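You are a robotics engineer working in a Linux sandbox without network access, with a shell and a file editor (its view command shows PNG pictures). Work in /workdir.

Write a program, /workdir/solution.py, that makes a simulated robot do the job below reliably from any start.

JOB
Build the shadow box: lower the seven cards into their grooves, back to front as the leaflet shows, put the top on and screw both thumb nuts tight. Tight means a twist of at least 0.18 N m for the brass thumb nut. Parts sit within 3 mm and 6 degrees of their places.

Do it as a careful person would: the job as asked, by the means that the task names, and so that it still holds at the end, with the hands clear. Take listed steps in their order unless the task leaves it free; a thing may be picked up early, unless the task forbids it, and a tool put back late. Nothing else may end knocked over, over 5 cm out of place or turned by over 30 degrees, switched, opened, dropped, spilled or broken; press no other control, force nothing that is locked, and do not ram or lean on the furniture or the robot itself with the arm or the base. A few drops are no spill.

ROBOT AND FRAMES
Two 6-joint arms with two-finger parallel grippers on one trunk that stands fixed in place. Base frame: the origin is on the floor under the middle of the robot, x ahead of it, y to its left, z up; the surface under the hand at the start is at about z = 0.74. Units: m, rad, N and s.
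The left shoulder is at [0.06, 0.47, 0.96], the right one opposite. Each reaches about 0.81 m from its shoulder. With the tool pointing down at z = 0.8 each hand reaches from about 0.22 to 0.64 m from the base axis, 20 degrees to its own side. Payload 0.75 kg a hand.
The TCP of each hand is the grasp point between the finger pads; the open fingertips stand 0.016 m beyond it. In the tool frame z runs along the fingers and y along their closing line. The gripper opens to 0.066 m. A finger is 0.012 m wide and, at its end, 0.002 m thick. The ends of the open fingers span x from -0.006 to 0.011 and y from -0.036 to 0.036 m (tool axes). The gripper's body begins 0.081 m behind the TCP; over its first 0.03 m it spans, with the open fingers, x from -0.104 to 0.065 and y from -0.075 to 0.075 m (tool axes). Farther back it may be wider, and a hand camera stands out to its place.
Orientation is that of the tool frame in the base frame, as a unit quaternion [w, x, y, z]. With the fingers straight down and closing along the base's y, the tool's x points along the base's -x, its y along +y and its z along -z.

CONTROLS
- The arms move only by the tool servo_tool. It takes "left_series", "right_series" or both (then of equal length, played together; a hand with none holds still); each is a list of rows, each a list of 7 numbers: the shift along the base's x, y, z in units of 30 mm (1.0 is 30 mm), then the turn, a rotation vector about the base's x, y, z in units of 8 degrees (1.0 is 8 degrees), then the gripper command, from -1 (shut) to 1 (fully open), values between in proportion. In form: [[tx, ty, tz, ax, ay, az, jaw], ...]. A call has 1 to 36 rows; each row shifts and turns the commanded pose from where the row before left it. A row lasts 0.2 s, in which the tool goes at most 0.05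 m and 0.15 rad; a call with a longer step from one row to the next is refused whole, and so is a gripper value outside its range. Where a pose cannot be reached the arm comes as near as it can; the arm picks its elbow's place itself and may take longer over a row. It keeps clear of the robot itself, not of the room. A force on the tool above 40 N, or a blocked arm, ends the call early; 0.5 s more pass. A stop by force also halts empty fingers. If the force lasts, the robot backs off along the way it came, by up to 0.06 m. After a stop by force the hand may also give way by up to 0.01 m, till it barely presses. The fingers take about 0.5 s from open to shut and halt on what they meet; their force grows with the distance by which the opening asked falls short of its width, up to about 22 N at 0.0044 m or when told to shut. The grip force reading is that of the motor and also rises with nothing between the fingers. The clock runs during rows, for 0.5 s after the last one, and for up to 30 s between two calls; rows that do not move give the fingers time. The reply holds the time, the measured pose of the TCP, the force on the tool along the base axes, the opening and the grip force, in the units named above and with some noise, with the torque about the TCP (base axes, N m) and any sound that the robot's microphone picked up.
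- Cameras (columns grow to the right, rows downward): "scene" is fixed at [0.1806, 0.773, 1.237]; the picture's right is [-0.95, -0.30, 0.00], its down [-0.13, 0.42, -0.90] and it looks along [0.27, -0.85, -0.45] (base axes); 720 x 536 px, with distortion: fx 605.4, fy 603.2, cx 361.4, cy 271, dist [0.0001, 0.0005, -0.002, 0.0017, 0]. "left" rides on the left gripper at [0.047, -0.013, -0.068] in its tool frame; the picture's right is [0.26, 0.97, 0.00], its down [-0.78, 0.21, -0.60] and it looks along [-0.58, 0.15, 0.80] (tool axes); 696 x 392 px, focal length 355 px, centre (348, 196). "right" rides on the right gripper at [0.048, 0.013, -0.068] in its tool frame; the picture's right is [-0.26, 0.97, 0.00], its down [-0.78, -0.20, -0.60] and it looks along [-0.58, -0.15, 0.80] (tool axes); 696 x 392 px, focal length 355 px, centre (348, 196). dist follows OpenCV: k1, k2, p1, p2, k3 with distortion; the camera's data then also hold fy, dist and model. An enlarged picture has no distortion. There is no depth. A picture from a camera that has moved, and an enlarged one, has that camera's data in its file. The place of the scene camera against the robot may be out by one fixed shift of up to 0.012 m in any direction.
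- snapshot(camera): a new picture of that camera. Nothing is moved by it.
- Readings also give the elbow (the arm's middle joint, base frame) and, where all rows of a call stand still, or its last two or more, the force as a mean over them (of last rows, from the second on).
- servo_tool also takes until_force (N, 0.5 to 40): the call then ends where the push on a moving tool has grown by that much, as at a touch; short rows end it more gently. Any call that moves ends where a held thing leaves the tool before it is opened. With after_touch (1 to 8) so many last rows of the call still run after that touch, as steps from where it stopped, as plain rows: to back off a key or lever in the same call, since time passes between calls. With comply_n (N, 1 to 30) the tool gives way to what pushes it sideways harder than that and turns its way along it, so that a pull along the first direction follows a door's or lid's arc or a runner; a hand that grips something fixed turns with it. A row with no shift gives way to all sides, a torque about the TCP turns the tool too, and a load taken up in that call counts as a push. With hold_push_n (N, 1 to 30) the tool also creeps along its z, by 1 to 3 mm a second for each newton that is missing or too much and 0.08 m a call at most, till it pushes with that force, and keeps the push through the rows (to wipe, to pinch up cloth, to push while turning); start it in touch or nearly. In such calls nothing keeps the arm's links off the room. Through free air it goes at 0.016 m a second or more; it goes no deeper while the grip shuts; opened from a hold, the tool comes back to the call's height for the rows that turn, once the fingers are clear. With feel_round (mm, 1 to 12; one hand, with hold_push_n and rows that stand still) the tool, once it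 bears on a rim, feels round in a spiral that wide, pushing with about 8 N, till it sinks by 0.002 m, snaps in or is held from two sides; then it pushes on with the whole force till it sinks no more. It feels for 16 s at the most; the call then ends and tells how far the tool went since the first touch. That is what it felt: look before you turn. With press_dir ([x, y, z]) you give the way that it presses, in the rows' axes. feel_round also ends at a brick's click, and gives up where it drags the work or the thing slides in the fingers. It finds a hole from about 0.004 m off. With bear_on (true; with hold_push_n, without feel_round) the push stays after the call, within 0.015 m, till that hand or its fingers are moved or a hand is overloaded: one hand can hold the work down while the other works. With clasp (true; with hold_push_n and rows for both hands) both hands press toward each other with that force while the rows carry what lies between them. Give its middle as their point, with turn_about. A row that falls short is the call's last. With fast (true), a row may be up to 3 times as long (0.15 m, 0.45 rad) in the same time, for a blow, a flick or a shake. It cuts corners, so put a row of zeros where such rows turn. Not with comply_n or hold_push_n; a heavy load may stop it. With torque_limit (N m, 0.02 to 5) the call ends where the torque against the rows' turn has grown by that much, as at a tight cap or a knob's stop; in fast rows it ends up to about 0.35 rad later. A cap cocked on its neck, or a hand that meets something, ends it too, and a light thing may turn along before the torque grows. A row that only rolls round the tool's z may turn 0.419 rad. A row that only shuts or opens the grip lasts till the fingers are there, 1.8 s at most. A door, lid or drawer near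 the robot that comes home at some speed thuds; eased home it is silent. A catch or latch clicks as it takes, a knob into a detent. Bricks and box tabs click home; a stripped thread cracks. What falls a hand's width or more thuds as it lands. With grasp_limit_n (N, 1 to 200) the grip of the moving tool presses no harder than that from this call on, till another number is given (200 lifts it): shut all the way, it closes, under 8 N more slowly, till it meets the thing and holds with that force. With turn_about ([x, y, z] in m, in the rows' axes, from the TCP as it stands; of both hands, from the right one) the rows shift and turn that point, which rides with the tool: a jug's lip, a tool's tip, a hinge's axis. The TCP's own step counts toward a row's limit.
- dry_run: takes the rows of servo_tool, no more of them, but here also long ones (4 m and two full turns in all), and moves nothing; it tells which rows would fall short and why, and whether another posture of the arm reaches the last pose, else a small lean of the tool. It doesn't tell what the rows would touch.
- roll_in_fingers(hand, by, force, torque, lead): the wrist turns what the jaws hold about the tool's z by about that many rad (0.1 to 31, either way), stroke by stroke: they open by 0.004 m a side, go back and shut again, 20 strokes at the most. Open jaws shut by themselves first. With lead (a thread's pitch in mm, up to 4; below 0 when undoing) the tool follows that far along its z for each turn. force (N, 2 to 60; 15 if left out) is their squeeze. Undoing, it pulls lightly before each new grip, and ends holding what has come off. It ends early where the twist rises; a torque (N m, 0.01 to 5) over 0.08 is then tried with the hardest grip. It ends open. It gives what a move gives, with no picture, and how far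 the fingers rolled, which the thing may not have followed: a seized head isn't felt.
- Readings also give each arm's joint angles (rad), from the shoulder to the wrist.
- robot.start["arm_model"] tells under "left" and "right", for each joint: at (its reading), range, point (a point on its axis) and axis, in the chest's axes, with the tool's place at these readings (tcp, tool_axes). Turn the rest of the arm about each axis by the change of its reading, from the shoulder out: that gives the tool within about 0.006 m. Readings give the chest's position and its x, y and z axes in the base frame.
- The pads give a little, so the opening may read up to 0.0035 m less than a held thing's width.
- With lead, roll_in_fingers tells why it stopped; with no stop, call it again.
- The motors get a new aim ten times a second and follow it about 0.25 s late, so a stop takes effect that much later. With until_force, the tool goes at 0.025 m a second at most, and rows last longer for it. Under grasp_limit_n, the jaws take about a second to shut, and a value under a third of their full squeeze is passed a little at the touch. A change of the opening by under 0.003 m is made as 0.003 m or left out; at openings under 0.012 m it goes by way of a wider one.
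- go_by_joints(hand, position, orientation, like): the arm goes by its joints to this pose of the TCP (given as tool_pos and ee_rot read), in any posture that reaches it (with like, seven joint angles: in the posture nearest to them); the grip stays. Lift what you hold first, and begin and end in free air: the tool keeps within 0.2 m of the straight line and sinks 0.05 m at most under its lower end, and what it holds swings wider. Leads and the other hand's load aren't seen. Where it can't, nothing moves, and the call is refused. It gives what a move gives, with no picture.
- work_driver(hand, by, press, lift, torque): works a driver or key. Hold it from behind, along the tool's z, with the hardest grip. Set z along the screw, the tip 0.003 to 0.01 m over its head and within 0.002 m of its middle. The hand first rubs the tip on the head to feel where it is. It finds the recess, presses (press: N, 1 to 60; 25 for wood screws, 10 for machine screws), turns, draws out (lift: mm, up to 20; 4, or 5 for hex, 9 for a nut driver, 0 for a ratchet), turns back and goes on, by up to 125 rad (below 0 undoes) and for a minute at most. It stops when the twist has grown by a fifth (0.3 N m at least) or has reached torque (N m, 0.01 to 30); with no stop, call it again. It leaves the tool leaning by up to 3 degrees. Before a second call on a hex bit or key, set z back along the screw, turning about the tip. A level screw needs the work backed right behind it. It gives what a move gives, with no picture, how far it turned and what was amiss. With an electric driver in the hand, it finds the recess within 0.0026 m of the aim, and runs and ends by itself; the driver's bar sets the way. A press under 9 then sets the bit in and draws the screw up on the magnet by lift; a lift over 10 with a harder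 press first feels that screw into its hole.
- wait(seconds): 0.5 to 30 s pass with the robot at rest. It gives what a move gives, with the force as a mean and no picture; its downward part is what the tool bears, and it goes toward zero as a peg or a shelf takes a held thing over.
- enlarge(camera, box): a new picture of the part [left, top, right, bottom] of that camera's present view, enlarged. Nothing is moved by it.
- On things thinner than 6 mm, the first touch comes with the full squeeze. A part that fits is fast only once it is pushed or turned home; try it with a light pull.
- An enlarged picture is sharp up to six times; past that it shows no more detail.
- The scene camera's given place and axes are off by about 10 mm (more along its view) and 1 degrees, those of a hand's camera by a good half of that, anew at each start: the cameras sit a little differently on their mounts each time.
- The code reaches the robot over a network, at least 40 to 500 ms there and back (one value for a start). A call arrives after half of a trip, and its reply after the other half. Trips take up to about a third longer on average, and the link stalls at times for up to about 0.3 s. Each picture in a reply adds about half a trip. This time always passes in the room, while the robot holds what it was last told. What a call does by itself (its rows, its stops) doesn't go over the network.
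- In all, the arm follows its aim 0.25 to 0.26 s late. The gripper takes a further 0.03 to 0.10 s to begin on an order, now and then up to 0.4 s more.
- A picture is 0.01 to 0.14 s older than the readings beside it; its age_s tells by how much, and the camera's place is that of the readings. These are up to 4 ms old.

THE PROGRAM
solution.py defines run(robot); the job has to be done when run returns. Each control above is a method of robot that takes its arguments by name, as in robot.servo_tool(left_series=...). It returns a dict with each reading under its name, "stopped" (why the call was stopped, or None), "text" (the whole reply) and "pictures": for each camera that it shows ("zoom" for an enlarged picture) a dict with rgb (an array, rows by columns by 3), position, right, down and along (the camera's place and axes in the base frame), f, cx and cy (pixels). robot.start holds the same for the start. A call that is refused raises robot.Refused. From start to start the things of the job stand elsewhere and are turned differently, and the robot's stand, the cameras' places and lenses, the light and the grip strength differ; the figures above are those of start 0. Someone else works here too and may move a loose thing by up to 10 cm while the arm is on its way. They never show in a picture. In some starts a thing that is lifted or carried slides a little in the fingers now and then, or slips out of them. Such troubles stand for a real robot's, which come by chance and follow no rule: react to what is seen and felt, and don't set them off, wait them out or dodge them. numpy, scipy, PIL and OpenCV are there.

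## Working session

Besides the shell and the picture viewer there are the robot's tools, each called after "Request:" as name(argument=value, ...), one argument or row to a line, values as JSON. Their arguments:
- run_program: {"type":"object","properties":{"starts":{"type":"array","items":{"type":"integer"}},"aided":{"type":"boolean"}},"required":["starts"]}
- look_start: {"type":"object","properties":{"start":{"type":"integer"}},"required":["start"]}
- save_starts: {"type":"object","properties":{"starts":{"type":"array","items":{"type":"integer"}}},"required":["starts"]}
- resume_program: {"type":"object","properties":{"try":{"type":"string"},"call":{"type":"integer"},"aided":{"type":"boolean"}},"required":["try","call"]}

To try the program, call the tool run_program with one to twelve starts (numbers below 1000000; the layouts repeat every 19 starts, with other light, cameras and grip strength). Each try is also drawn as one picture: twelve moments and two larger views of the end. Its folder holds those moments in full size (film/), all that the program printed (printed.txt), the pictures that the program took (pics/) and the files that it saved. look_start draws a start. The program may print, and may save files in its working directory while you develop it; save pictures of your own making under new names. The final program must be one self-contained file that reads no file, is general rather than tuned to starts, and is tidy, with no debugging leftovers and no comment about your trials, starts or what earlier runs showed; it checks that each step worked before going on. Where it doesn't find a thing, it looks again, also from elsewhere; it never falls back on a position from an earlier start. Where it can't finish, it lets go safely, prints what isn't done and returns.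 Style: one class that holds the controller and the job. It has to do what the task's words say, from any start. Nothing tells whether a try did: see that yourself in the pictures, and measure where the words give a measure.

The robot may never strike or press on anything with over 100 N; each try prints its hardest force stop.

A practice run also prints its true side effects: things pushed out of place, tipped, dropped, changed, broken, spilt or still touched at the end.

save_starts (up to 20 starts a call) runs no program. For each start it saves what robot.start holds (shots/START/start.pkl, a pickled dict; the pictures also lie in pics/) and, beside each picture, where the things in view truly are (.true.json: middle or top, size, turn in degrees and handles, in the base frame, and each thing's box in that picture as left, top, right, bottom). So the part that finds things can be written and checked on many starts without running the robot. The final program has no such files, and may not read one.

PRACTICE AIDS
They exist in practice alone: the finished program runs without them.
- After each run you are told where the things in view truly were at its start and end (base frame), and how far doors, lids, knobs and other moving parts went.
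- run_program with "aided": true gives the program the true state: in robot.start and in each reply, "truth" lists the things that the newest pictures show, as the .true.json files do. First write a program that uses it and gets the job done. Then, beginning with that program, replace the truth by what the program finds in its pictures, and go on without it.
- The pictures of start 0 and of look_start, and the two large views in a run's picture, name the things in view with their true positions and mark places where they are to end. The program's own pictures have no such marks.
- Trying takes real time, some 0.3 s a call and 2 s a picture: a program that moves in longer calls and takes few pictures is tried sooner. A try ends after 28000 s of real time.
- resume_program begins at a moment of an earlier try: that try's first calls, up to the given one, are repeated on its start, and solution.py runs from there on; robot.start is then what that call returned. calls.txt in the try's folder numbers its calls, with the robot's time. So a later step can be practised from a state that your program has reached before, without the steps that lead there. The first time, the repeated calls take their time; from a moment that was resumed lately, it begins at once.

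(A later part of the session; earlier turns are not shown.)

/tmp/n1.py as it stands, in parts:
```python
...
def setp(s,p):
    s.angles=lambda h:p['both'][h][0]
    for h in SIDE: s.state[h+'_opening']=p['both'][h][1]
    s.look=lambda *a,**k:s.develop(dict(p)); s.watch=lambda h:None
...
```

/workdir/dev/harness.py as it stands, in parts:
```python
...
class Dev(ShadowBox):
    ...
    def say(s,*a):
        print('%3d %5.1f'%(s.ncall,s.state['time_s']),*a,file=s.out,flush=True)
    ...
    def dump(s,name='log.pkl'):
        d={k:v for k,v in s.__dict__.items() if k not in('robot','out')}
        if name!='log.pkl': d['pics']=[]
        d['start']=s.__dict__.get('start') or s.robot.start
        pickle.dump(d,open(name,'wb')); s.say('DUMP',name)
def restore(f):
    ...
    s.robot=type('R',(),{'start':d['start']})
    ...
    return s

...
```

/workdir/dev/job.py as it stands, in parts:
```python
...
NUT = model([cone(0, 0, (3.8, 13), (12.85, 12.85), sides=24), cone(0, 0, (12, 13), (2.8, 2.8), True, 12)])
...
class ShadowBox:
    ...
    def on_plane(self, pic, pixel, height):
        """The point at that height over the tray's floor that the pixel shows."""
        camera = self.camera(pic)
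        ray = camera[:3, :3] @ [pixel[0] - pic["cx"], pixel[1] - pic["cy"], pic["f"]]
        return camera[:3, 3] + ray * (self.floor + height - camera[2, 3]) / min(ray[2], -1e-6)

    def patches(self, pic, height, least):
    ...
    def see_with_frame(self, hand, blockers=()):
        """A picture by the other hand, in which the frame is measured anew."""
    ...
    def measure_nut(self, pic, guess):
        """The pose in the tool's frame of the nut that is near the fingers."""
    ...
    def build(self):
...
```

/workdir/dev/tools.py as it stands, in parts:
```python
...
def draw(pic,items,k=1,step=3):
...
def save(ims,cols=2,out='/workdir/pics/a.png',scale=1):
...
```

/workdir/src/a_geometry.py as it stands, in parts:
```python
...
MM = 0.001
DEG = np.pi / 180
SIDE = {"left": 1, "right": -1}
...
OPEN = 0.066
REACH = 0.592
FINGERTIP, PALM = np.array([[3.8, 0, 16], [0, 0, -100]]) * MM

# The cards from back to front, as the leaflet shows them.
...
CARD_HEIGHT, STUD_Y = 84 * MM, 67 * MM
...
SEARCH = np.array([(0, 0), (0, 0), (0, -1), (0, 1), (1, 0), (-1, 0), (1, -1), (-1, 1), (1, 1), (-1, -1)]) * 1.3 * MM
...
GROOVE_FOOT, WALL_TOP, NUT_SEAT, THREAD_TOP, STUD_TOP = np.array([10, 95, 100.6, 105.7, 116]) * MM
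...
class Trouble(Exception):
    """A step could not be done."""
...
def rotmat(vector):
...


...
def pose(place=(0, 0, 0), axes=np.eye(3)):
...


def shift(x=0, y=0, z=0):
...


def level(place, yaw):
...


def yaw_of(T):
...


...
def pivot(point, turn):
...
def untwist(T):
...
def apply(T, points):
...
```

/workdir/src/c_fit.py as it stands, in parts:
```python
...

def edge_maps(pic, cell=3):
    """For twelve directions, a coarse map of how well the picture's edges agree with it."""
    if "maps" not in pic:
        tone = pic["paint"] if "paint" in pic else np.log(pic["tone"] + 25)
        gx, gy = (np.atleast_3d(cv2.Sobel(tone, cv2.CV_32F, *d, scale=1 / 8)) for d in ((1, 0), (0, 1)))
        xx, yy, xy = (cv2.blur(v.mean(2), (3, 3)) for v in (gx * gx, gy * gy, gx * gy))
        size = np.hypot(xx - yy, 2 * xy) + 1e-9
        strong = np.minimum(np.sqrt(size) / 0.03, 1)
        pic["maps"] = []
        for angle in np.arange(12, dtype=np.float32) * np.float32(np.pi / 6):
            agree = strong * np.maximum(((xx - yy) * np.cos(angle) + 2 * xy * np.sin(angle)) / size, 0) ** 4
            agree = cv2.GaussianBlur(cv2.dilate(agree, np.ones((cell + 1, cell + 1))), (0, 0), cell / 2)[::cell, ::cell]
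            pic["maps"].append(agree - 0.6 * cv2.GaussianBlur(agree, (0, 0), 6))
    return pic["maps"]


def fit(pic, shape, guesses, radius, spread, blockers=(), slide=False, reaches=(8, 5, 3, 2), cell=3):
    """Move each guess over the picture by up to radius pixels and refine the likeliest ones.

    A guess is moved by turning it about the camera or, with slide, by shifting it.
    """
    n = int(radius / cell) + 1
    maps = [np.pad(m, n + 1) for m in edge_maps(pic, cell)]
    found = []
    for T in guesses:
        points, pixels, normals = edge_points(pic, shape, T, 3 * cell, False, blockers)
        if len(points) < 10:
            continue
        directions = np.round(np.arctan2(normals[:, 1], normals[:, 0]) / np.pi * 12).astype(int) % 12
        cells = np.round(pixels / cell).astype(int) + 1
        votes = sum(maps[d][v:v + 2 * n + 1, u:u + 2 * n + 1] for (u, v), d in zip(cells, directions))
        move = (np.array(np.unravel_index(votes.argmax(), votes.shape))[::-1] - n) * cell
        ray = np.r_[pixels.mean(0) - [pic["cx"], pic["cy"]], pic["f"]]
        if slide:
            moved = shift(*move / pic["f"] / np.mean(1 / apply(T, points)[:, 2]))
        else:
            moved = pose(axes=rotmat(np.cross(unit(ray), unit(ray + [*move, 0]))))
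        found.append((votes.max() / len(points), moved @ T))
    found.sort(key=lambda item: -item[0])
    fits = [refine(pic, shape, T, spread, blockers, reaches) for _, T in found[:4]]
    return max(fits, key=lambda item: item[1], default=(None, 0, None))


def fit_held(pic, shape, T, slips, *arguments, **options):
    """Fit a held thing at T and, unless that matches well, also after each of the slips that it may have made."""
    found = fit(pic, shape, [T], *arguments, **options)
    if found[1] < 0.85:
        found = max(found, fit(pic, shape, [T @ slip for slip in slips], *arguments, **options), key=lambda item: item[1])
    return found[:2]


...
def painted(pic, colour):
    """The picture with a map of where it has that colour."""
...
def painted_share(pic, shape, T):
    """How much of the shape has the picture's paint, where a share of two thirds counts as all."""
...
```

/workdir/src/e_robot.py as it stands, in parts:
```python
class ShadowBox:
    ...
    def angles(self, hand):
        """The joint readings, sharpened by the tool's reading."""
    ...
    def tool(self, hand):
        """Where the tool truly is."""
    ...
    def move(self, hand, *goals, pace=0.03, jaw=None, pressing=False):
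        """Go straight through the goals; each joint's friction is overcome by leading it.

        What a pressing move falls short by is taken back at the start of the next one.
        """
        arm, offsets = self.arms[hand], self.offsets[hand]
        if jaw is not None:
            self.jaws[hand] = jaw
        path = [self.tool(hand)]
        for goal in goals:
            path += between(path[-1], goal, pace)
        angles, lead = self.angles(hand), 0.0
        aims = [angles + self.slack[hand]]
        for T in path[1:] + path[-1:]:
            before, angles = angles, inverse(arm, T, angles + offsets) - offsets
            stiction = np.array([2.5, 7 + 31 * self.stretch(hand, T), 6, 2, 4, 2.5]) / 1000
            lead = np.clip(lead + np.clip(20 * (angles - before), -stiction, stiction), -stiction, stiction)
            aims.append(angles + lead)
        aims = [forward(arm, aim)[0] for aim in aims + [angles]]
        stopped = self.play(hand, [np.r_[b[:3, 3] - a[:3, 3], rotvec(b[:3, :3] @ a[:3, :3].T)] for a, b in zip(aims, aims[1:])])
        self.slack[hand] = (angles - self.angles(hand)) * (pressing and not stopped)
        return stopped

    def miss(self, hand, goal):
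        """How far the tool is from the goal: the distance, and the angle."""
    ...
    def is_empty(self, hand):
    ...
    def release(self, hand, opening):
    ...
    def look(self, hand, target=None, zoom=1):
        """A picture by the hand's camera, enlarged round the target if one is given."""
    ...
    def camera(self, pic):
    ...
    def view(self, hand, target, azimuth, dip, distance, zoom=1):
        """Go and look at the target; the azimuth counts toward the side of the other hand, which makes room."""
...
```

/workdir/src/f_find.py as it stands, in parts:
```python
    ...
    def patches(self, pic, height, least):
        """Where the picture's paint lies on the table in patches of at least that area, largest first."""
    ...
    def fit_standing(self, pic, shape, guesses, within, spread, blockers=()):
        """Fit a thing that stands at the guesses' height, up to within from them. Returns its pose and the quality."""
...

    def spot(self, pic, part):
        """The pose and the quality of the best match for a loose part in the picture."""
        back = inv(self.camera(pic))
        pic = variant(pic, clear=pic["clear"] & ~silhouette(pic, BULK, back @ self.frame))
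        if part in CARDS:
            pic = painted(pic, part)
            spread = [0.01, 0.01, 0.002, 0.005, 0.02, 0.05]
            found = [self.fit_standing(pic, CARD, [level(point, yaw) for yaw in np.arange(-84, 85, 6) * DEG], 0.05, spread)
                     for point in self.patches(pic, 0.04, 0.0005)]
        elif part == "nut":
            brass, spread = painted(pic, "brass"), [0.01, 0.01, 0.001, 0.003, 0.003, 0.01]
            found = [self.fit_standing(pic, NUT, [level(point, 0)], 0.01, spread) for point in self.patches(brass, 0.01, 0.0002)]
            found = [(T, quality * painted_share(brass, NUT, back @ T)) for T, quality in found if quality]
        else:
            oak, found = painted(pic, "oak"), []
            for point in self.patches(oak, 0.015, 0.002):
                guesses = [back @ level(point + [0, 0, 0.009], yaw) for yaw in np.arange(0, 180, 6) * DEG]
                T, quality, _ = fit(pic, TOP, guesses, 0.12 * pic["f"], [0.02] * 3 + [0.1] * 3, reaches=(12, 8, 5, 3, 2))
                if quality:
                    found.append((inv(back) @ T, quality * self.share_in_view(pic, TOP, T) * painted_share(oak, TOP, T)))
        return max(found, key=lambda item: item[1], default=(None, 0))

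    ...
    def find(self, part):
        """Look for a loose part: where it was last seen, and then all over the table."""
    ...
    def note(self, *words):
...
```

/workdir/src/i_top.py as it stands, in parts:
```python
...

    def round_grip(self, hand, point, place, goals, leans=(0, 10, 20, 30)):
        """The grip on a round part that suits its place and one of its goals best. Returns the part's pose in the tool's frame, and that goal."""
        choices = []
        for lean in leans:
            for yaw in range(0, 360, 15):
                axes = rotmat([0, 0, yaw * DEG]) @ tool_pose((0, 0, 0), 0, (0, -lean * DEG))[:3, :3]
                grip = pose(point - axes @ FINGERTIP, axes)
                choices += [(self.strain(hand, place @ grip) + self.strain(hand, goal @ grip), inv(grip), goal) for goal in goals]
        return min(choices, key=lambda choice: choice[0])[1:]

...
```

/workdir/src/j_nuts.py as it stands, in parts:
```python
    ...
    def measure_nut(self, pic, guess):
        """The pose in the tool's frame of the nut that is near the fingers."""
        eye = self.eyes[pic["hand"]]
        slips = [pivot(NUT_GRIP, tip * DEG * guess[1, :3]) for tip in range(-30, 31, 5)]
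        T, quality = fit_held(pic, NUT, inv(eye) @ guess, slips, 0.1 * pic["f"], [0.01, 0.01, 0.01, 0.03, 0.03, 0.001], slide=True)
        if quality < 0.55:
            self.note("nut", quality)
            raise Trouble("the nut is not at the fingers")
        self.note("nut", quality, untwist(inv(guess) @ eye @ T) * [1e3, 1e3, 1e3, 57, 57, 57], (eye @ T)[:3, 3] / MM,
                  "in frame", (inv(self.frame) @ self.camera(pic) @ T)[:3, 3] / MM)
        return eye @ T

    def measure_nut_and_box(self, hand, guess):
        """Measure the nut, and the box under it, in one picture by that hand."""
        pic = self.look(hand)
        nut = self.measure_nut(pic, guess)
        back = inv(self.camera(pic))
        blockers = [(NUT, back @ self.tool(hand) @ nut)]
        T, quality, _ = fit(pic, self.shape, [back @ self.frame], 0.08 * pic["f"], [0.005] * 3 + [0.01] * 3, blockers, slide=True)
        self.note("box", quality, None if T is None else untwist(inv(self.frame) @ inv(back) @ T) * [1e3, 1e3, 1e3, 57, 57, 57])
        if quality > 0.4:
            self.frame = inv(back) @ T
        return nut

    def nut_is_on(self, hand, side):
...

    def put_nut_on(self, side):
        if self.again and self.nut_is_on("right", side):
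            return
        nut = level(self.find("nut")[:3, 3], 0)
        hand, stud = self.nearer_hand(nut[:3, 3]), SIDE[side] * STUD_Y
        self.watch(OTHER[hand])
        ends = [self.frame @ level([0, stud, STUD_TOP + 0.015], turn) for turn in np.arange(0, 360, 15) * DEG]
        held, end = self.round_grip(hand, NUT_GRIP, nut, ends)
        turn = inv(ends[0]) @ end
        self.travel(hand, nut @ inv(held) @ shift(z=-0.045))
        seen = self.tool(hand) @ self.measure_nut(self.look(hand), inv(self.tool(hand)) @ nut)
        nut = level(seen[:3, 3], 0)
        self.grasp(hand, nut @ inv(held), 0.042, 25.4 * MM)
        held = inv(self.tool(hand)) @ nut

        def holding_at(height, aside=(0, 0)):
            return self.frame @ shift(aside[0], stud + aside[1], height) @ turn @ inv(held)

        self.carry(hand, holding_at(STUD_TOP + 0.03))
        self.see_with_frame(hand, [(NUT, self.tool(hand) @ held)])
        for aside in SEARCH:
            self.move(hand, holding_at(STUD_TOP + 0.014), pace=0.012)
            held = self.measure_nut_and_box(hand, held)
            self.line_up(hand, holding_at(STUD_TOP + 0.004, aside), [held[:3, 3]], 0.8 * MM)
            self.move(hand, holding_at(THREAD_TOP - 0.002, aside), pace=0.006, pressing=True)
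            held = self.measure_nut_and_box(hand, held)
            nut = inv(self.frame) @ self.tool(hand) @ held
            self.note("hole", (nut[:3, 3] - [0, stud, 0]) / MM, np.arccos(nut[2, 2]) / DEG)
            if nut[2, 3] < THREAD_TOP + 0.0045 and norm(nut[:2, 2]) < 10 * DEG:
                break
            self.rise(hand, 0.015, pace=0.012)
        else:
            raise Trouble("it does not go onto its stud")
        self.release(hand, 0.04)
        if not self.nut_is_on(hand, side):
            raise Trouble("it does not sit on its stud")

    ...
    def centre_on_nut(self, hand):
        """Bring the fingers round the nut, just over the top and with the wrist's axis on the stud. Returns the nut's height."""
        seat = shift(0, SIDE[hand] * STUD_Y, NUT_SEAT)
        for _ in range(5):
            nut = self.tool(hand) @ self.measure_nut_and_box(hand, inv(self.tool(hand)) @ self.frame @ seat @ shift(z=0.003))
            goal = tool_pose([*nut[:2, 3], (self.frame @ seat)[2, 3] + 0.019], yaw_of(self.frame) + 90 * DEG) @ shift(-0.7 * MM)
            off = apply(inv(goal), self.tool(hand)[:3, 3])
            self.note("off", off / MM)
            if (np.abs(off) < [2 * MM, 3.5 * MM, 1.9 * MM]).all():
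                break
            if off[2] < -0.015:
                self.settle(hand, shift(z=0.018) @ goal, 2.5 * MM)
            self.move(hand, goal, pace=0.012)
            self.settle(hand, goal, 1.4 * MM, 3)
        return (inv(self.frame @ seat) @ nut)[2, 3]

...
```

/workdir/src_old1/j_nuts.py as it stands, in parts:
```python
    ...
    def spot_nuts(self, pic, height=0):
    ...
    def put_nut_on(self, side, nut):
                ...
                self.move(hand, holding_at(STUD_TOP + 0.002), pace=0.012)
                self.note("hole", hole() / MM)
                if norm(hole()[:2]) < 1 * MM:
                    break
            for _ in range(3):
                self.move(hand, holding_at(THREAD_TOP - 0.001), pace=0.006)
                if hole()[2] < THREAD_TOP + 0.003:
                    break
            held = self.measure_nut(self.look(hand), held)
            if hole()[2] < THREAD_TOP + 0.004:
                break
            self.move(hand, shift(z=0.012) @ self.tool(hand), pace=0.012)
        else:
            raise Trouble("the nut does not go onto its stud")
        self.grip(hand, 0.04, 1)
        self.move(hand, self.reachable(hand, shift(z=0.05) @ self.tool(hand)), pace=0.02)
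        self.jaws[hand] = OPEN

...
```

```bash
cd /workdir && grep -l "left the tool" runs/*/log.txt | while read f; do n=$(grep -n "left the tool" $f | cut -d: -f1); for k in $n; do echo "== $f"; sed -n "$((k-2)),$((k+1))p" $f | cut -c1-150; done; done | head -120; grep -h -i "side effect\|dropped" runs/038_start125/*.txt | head
```

```text
== runs/028_start25/log.txt
289 483.3 nut 0.744 [-1.21 -2.12 -2.19 -0.06  0.04 -0.  ] [-4.42  1.12 22.57] in frame [ -3.16 -70.14  98.93]
289 483.3 [([0.386, -0.055, 0.853], -2.0, [0.847, 0.86]), ([0.388, 0.012, 0.802], -92.0, [0.745, 0.86])]
290 486.0    servo_tool STOP stopped in row 6 (right hand): the held thing left the tool; the commanded pose is now the measured one ['stopped in row 
290 486.0 turned [  3.21 -68.92 105.82] [125.14   0.14  -0.3 ] [  883.25   714.12  1126.31    24.88  1299.59 -1227.45] 0.0 [-0.02, -0.13, 0.0] 23.3 L 
== runs/028_start25/log.txt
chest position: [-0.0, -0.0, 0.9601]
chest axes: [[1.0, 0.0, 0.0], [0.0, 1.0, 0.0], [0.0, 0.0, 1.0]]
stopped in row 6 (right hand): the held thing left the tool; the commanded pose is now the measured one
291 487.1 wait [  3.17 -68.82 105.8 ] [125.29   0.19  -0.2 ] [  882.63   714.73  1125.24    26.91  1300.46 -1231.33] 0.0 [0.03, -0.12, -0.04] 24.0 L [
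== runs/030_start25/log.txt
367 568.0 step 21 [ -1.35 -70.34 100.  ] [27.02 -1.26 -1.35] [ 899.99  706.56 1153.53   -4.53 1288.87  510.04] 0.008 [-0.08, 0.16, 0.04] 29.9 []
368 568.0 [([0.395, 0.085, 0.857], 146.0), ([0.402, -0.049, 0.852], 53.0), ([0.398, 0.018, 0.802], -87.0)]
369 569.8    servo_tool STOP stopped in row 4 (right hand): the held thing left the tool; the commanded pose is now the measured one ['stopped in row 
369 569.8 step 22 [ -2.01 -68.97 100.29] [24.24 -0.92 -1.27] [ 900.65  705.71 1154.01    0.34 1285.33  557.99] 0.0 [0.0, -0.06, 0.03] 22.3 ['stopped i
== runs/030_start25/log.txt
368 568.0 [([0.395, 0.085, 0.857], 146.0), ([0.402, -0.049, 0.852], 53.0), ([0.398, 0.018, 0.802], -87.0)]
369 569.8    servo_tool STOP stopped in row 4 (right hand): the held thing left the tool; the commanded pose is now the measured one ['stopped in row 
369 569.8 step 22 [ -2.01 -68.97 100.29] [24.24 -0.92 -1.27] [ 900.65  705.71 1154.01    0.34 1285.33  557.99] 0.0 [0.0, -0.06, 0.03] 22.3 ['stopped i
370 571.4 step 23 [ -1.31 -69.8  100.21] [21.34 -1.1  -1.53] [ 900.93  704.73 1156.18   -5.45 1283.97  610.58] 0.0 [-0.11, 0.13, -0.02] 22.3 []
== runs/035_start106/log.txt
120 169.2 frame 0.821 [ 0.13 -0.4   0.05  0.02 -0.02 -0.19]
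120 169.2 pink 0.954 [-0.02 -0.46 88.    0.19 -0.13  1.02] moved [-1.68 -0.07 -0.16  1.05  0.06  0.52]
121 171.6    servo_tool STOP stopped in row 7 (left hand): the held thing left the tool; the commanded pose is now the measured one ['stopped in row 7
121 171.6   mv left [387. -46. 861.] [ 97. -21.  -4.] err [ 3.9 -1.6 26.3] 2.8deg st 0.552 F [-2.1, 4.9, 2.5] op 0.0
== runs/038_start125/log.txt
252 412.4   mv right [ 508. -401.  766.] [-15.   0.   0.] err [ 0.4 -0.2 -0.5] 0.2deg st 0.454 F [-6.5, -1.1, -1.4] op 0.042
253 413.4 grip 0.023 27.6
254 415.3    servo_tool STOP stopped in row 5 (right hand): the held thing left the tool; the commanded pose is now the measured one ['stopped in row 
254 415.3   mv right [ 509. -401.  791.] [-15.   0.   0.] err [ 1.6 -0.5  0.4] 0.6deg st 0.455 F [2.5, 0.7, 0.6] op 0.0
```

```bash
cd /workdir && awk '$1>=240 && $1<=259' runs/038_start131/log.txt | cut -c1-170; cat > /tmp/v1.py <<'E'
import sys; sys.path.insert(0,'/workdir/dev')
from tools import *
ims=[]
s=restore(f'runs/038_start131/log.pkl')
for p in s.pics:
    if 246<p['call']<=259 and p['hand']=='right': ims.append(cv2.resize(p['rgb'][:250,180:560],None,fx=2,fy=2,interpolation=cv2.INTER_CUBIC)); print(p['call'],p['hand'])
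save(ims,2,scale=0.9)
E
python3 /tmp/v1.py
```

```text
240 435.0   mv right [ 497. -411.  792.] [-15.  -0.   0.] err [ 1.   0.4 -1. ] 0.0deg st 0.442 F [5.3, 2.3, -2.3] op 0.0245
241 437.3   mv right [ 498. -410.  911.] [-15.  -0.   0.] err [3.4 0.8 0.3] 0.3deg st 0.467 F [0.5, -0.3, -2.0] op 0.0245
242 440.7   mv right [ 357. -125.  911.] [-14.  -0.   0.] err [-1.  -3.9 -1.5] 1.4deg st 0.480 F [-3.5, -3.7, -2.8] op 0.0245
243 440.7 frame 0.733 [ 0.09  0.07  0.06 -0.03  0.03  0.03]
244 442.9   mv right [ 357. -125.  896.] [-14.  -0.   0.] err [0.3 0.7 0.4] 0.4deg st 0.476 F [-1.5, 0.2, -2.4] op 0.0245
245 442.9 nut 0.825 [-0.03 -1.1   0.5  -0.21 -0.2  -0.  ] [ 3.74  0.19 20.27] in frame [  0.31 -67.37 130.93]
245 442.9 box 0.79 [ 0.4   0.73  0.23 -0.08 -0.11 -0.26]
246 444.8   mv right [ 357. -123.  885.] [-14.  -0.   0.] err [0.8 0.2 0.9] 0.2deg st 0.474 F [1.3, 2.4, -1.7] op 0.0245
246 444.8 off [0.9  0.23]
247 446.2   mv right [ 357. -123.  885.] [-14.  -0.   0.] err [-1.2  0.2 -0.9] 0.2deg st 0.474 F [-2.7, -3.1, -2.7] op 0.0245
247 446.2 off [1.16 0.17]
248 447.6   mv right [ 357. -123.  885.] [-14.  -0.   0.] err [-0.7 -0.9 -0.3] 0.2deg st 0.474 F [-5.5, -6.8, -3.7] op 0.0245
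248 447.6 off [0.69 0.95]
249 448.9   mv right [ 357. -123.  885.] [-14.  -0.   0.] err [ 0.3 -0.2 -1. ] 0.2deg st 0.474 F [-0.3, -0.6, -1.5] op 0.0245
249 448.9 off [0.36 0.19]
250 451.2   mv right [ 357. -123.  869.] [-14.  -0.   0.] err [1.7 2.2 9.4] 0.9deg st 0.470 F [2.7, 3.6, 7.3] op 0.0235
251 451.2 nut 0.824 [-1.26  0.24  2.02  0.46  5.2   0.03] [ 5.03  0.1  18.25] in frame [  0.52 -64.27 115.12]
251 451.2 box 0.83 [ 0.03 -0.46 -0.43  0.04 -0.16  0.2 ]
251 451.2 hole [  0.6    3.27 115.6 ] 5.272
252 453.3   mv right [ 359. -121.  893.] [-14.   1.  -0.] err [ 0.5 -0.2  1.2] 0.1deg st 0.476 F [0.1, -0.7, -0.1] op 0.0235
253 454.9   mv right [ 357. -124.  893.] [-14.  -0.  -5.] err [1.6 2.  1.5] 0.5deg st 0.465 F [4.7, 4.4, 0.3] op 0.0235
254 454.9 nut 0.859 [-0.06 -0.1  -0.07 -0.41  0.34 -0.  ] [ 5.07 -0.01 18.32] in frame [  1.62 -65.   131.42]
254 454.9 box 0.766 [ 0.31  0.46  0.26  0.09 -0.17 -0.11]
255 456.8   mv right [ 356. -124.  883.] [-14.   0.  -6.] err [-1.6 -0.9 -0.8] 0.3deg st 0.460 F [0.6, 0.7, -1.8] op 0.0235
255 456.8 off [1.64 0.96]
256 458.2   mv right [ 356. -124.  883.] [-14.   0.  -6.] err [-1.  -0.6 -0.8] 0.2deg st 0.460 F [-2.2, -2.0, -3.1] op 0.0235
256 458.2 off [1.03 0.6 ]
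257 459.5   mv right [ 356. -124.  883.] [-14.   0.  -6.] err [ 0.5 -0.5 -0.1] 0.4deg st 0.460 F [1.0, 2.0, -1.4] op 0.0235
257 459.5 off [0.59 0.56]
258 461.3   mv right [ 357. -124.  867.] [-14.   0.  -6.] err [ 2.2  0.9 10. ] 0.9deg st 0.456 F [-0.2, -0.3, 9.2] op 0.0235
259 461.3 nut 0.421
259 461.3 TROUBLE putting the right nut on the nut is not at the fingers
259 461.3 STEP putting the right nut on
251 right
254 right
259 right
```

View /workdir/pics/a.png

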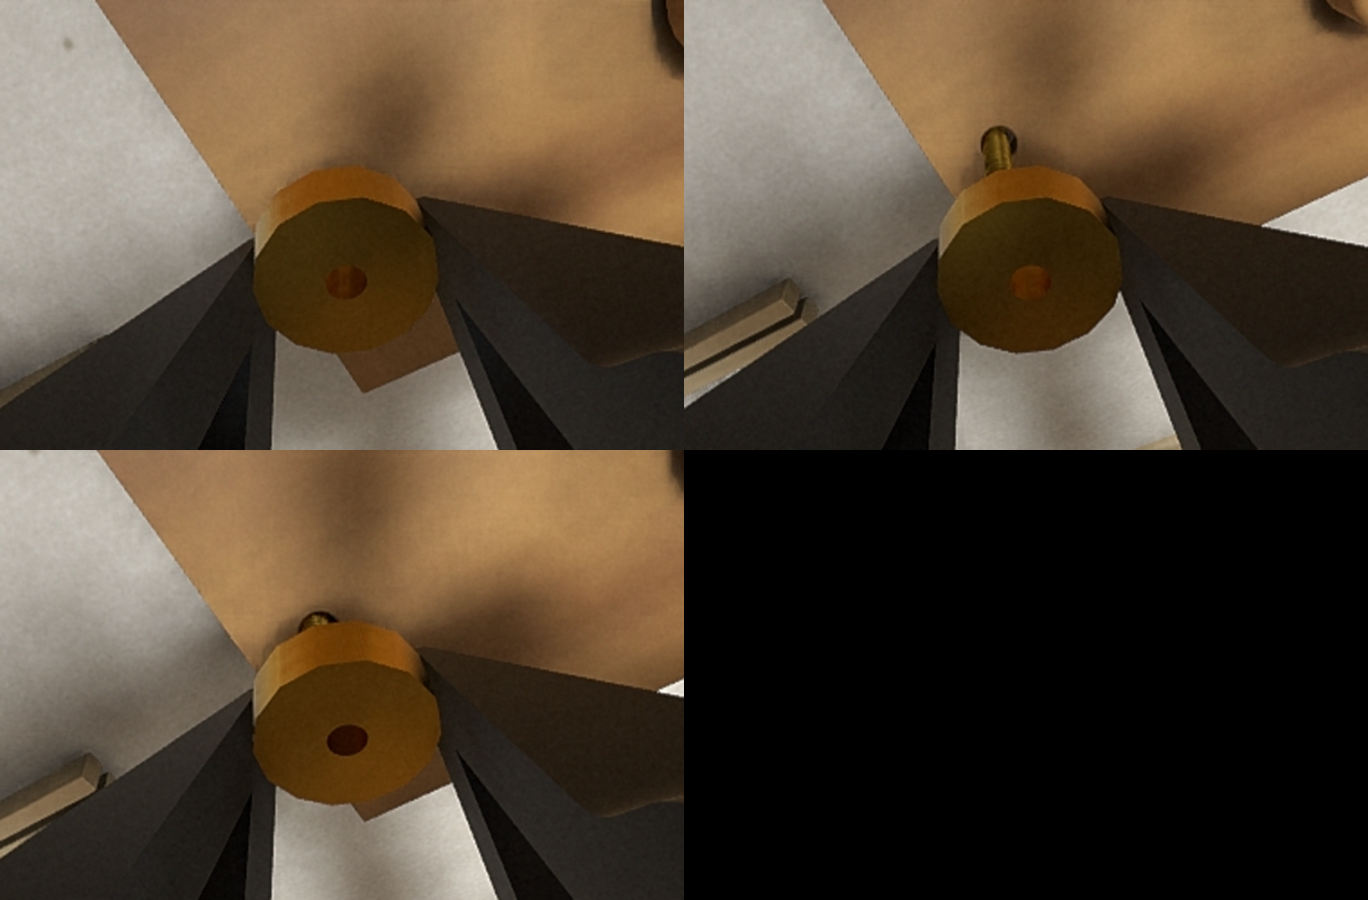

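```bash
cd /workdir && cat > /tmp/n4.py <<'E'
import sys; sys.path.insert(0,'/tmp')
from n1 import *
s=restore('runs/038_start131/log.pkl')
p0,p=[p for p in s.pics if p['call'] in(254,259)]
setp(s,p0); s.frame=p0['frame']; held=s.measure_nut(s.look('right'),inv(s.tool('right'))@s.frame@shift(0,-STUD_Y,.13))
setp(s,p); pic=s.look('right'); eye=s.eyes['right']; T0=inv(eye)@held; ims=[]
for tip in range(-30,31,5):
    sl=pivot(NUT_GRIP,tip*DEG*held[1,:3])
    T,q,_=fit(pic,NUT,[T0@sl],0.1*pic['f'],[0.01,0.01,0.01,0.03,0.03,0.001],slide=True)
    T2,q2,_=fit(pic,NUT,[T0@sl],0.1*pic['f'],[0.01,0.01,0.01,0.1,0.1,0.001],slide=True)
    print(tip,round(q,2),untwist(inv(T0)@T)*[1e3,1e3,1e3,57,57,57],round(q2,2),untwist(inv(T0)@T2)*[1e3,1e3,1e3,57,57,57])
    ims.append(draw(pic,[(NUT,T),(NUT,T2)],2)[100:440,520:900])
save(ims,5)
E
python3 /tmp/n4.py
```

```text
487 877.6 nut 0.865 [ 1.63  1.96  1.4  -0.12  0.32 -0.  ] [ 5.06 -0.04 18.34] in frame [  1.63 -65.04 131.4 ]
-30 0.35 [  4.39  -1.28   0.28  -7.54 -28.7   -0.76] 0.34 [  3.9   -1.04   1.08  -6.98 -28.07  -0.66]
-25 0.4 [  3.55  -1.18  -0.17  -6.53 -24.33  -0.66] 0.39 [  3.03  -0.95   0.25  -6.07 -23.03  -0.64]
-20 0.42 [  2.17  -0.6    0.38  -5.15 -19.72  -0.5 ] 0.42 [  3.37  -1.06  -0.13  -6.18 -23.71  -0.49]
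-15 0.42 [  0.03   0.25   2.    -3.49 -14.27  -0.35] 0.43 [  1.49   0.41   1.07  -2.08 -18.21  -0.04]
-10 0.45 [ -1.56   0.74   3.29  -2.72 -10.51  -0.25] 0.47 [ -1.14   0.54   2.92  -3.14 -11.5   -0.26]
-5 0.39 [-4.01  1.43  5.58 -1.69 -5.76 -0.13] 0.48 [ -1.48   0.7    3.23  -2.82 -10.71  -0.13]
0 0.41 [ 0.33 -0.26  0.1   0.18  0.93  0.  ] 0.88 [-0.97  0.21  1.48  1.61  5.42 -0.  ]
5 0.88 [-0.96  0.21  1.47  1.58  5.4   0.12] 0.88 [-1.02  0.23  1.52  1.65  5.52  0.12]
10 0.85 [-1.34  0.33  1.83  1.74  6.18  0.25] 0.89 [-1.05  0.25  1.56  1.66  5.59  0.24]
15 0.31 [ 1.94 -0.77 -9.91  4.16 14.05  0.32] 0.44 [-0.04 -0.24 -1.65  1.91  7.5   0.39]
20 0.32 [-2.51  0.76 -4.53  5.51 18.78  0.41] 0.3 [-3.01  1.4  -2.83  7.08 17.65  0.09]
25 0.35 [ 1.67 -1.43 -0.43  5.92 23.43  0.69] 0.45 [ 4.31 -1.88 -3.93  5.59 19.91  0.56]
30 0.26 [-4.05 -0.7   7.06  7.38 28.5   0.79] 0.31 [ 0.27 -0.86  1.59  6.89 25.1   0.7 ]
```

```bash
cd /workdir && cp -r src src_v2 && python3 - <<'E'
import re
def sub(f,a,b):
    s=open(f).read(); assert s.count(a)==1,(f,a,s.count(a)); open(f,'w').write(s.replace(a,b))
sub('src/c_fit.py','''slide=False, reaches=(8, 5, 3, 2), cell=3):
    """Move each guess over the picture by up to radius pixels and refine the likeliest ones.''','''slide=False, reaches=(8, 5, 3, 2), likeliest=4):
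    """Move each guess over the picture by up to radius pixels and refine the likeliest ones.''')
sub('src/c_fit.py','''    n = int(radius / cell) + 1
    maps = [np.pad(m, n + 1) for m in edge_maps(pic, cell)]''','''    n = int(radius / CELL) + 1
    maps = [np.pad(m, n + 1) for m in edge_maps(pic)]''')
s=open('src/c_fit.py').read()
s=s.replace('def edge_maps(pic, cell=3):','def edge_maps(pic):')
s=re.sub(r'\bcell\b','CELL',s).replace('found[:4]]','found[:likeliest]]')
s=s.replace('for slip in slips], *arguments, **options)','for slip in slips], *arguments, likeliest=13, **options)')
open('src/c_fit.py','w').write(s)
sub('src/a_geometry.py','REACH = 0.592\n','REACH = 0.592\nCELL = 3\n')
sub('src/j_nuts.py','[0.01, 0.01, 0.01, 0.03, 0.03, 0.001]','[0.01, 0.01, 0.01, 0.06, 0.06, 0.001]')
sub('src/j_nuts.py','''    def measure_nut_and_box(self, hand, guess):
        """Measure the nut, and the box under it, in one picture by that hand."""''','''    def measure_nut_and_stud(self, hand, guess, side):
        """Measure the nut, and that side's stud under it, in one picture by that hand."""''')
sub('src/j_nuts.py','''        back = inv(self.camera(pic))
        blockers = [(NUT, back @ self.tool(hand) @ nut)]
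''','''        camera = self.camera(pic)
        back = inv(camera)
        blockers = [(NUT, back @ self.tool(hand) @ nut)]
''')
sub('src/j_nuts.py','''            self.frame = inv(back) @ T
        return nut
''','''            # From so near only a part of the box shows, which tells little of its distance and its tilt.
            stud = np.array([0, SIDE[side] * STUD_Y, THREAD_TOP])
            known, seen = apply(back @ self.frame, stud), apply(T, stud)
            seen *= 0.3 + 0.7 * norm(known) / norm(seen)
            self.frame = level(apply(camera, seen), yaw_of(camera @ T)) @ pose(-stud)
        return nut
''')
sub('src/j_nuts.py','''        self.see_with_frame(hand, [(NUT, self.tool(hand) @ held)])
        for aside in SEARCH:
            self.move(hand, holding_at(STUD_TOP + 0.014), pace=0.012)
            held = self.measure_nut_and_box(hand, held)
''','''        for aside in SEARCH:
            self.see_with_frame(hand, [(NUT, self.tool(hand) @ held)])
            self.move(hand, holding_at(STUD_TOP + 0.014), pace=0.012)
            held = self.measure_nut_and_stud(hand, held, side)
''')
sub('src/j_nuts.py','''            held = self.measure_nut_and_box(hand, held)
            nut = inv''','''            held = self.measure_nut(self.look(hand), held)
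            nut = inv''')
sub('src/j_nuts.py','if nut[2, 3] < THREAD_TOP + 0.0045 and','if nut[2, 3] < THREAD_TOP + 0.004 and')
sub('src/j_nuts.py','self.measure_nut_and_box(hand, inv(self.tool(hand)) @ self.frame @ seat @ shift(z=0.003))','self.measure_nut_and_stud(hand, inv(self.tool(hand)) @ self.frame @ seat @ shift(z=0.003), hand)')
sub('src/e_robot.py','''        self.slack[hand] = (angles - self.angles(hand)) * (pressing and not stopped)
        return stopped
''','''        self.slack[hand] = (angles - self.angles(hand)) * (pressing and not stopped)
        if hand in self.taken and self.is_empty(hand):
            raise Trouble("it has slipped out of the fingers")
''')
E
grep -n "CELL" src/*.py; grep -n "= self.move\|if self.move\|return self.move" src/*.py
```

```text
src/a_geometry.py:21:CELL = 3
src/c_fit.py:107:            agree = cv2.GaussianBlur(cv2.dilate(agree, np.ones((CELL + 1, CELL + 1))), (0, 0), CELL / 2)[::CELL, ::CELL]
src/c_fit.py:117:    n = int(radius / CELL) + 1
src/c_fit.py:121:        points, pixels, normals = edge_points(pic, shape, T, 3 * CELL, False, blockers)
src/c_fit.py:125:        cells = np.round(pixels / CELL).astype(int) + 1
src/c_fit.py:127:        move = (np.array(np.unravel_index(votes.argmax(), votes.shape))[::-1] - n) * CELL
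```

```bash
cd /workdir && python3 - <<'E'
import re
def sub(f,a,b):
    s=open(f).read(); assert s.count(a)==1,(f,a,s.count(a)); open(f,'w').write(s.replace(a,b))
sub('src/f_find.py','''            brass, spread = painted(pic, "brass"), [0.01, 0.01, 0.001, 0.003, 0.003, 0.01]
            found = [self.fit_standing(pic, NUT, [level(point, 0)], 0.01, spread) for point in self.patches(brass, 0.01, 0.0002)]
            found = [(T, quality * painted_share(brass, NUT, back @ T)) for T, quality in found if quality]
''','''            found = self.spot_nuts(pic, 0)
''')
sub('src/f_find.py','''    def spot(self, pic, part):''','''    def spot_nuts(self, pic, height):
        """The poses and qualities of what looks like a nut that lies at that height."""
        brass, spread = painted(pic, "brass"), [0.01, 0.01, 0.001, 0.003, 0.003, 0.01]
        found = [self.fit_standing(pic, NUT, [level(point + [0, 0, height], 0)], 0.01, spread)
                 for point in self.patches(brass, height + 0.01, 0.0002)]
        return [(T, quality * painted_share(brass, NUT, inv(self.camera(pic)) @ T)) for T, quality in found if quality]

    def spot(self, pic, part):''')
sub('src/i_top.py','def round_grip(self, hand, point, place, goals, leans=(0, 10, 20, 30)):','def round_grip(self, hand, point, place, goals, yaws=ALL_ROUND):')
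sub('src/i_top.py','''        for lean in leans:
            for yaw in range(0, 360, 15):
                axes = rotmat([0, 0, yaw * DEG])''','''        for lean in (0, 10, 20, 30):
            for yaw in yaws:
                axes = rotmat([0, 0, yaw])''')
sub('src/a_geometry.py','CELL = 3\n','CELL = 3\nALL_ROUND = np.arange(0, 360, 15) * DEG\n')
sub('src/j_nuts.py','''    def put_nut_on(self, side):''','''    def find_nut(self):
        """A loose nut's pose, and the yaws at which the fingers have room. One that has fallen onto the box comes first."""
        if self.again:
            pic = self.view("right", apply(self.frame, [0, 0, NUT_SEAT]), 0, 60, 0.28)
            for T, quality in self.spot_nuts(pic, NUT_SEAT):
                place = (inv(self.frame) @ T)[:2, 3]
                post = min([[0, -STUD_Y], [0, 0], [0, STUD_Y]] - place, key=norm)
                self.note("on box", quality, place / MM)
                if quality > 0.4 and norm(post) > 0.012 and (np.abs(place) < [0.045, 0.082]).all():
                    return level(T[:3, 3], yaw_of(self.frame) + np.arctan2(post[1], post[0])), (0, np.pi)
        return level(self.find("nut")[:3, 3], 0), ALL_ROUND

    def put_nut_on(self, side):''')
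sub('src/j_nuts.py','''        nut = level(self.find("nut")[:3, 3], 0)
''','''        nut, yaws = self.find_nut()
''')
sub('src/j_nuts.py','for turn in np.arange(0, 360, 15) * DEG]','for turn in ALL_ROUND]')
sub('src/j_nuts.py','NUT_GRIP, nut, ends)','NUT_GRIP, nut, ends, yaws)')
sub('src/j_nuts.py','nut = level(seen[:3, 3], 0)','nut = pose(seen[:3, 3], nut[:3, :3])')
E
python3 dev/build.py
grep -h " mv .* op 0.00" runs/038_start1*/log.txt | awk '{print $NF}' | sort -n | uniq -c | head -8
cat > dev/devtest.py <<'E'
import sys,os; sys.path.insert(0,'/workdir/dev')
from harness import *
class Stop(Exception): pass
START=int(os.getcwd().split('start')[-1])
DROP={130:(-.014,-.015,'left'),133:(.022,0.0,'left'),134:(.0,.03,'right'),135:(-.025,-.03,'left')}
class D(Dev):
    done=False
    def insert_card(s,c): pass
    def put_nut_on(s,side):
        s.side=side; return super().put_nut_on(side)
    def line_up(s,hand,goal,points,within):
        if START in DROP and getattr(s,'side',0)==DROP[START][2] and not s.done:
            s.done=True; g=shift(*DROP[START][:2])@goal; s.say('INDUCED')
            s.move(hand,g,pace=.012); s.move(hand,shift(z=-0.019)@g,pace=.008); s.release(hand,0.034); raise Trouble('induced')
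        return super().line_up(hand,goal,points,within)
    def tighten(s,h):
        if START%2: raise Stop()
        super().tighten(h)
def run(robot):
    s=D(robot)
    try: s.build()
    except Stop: pass
    finally: s.dump()
E
cp dev/devtest.py solution.py
```

```text
    146 0.0011
    112 0.0012
    257 0.0013
    110 0.0014
    110 0.0015
```

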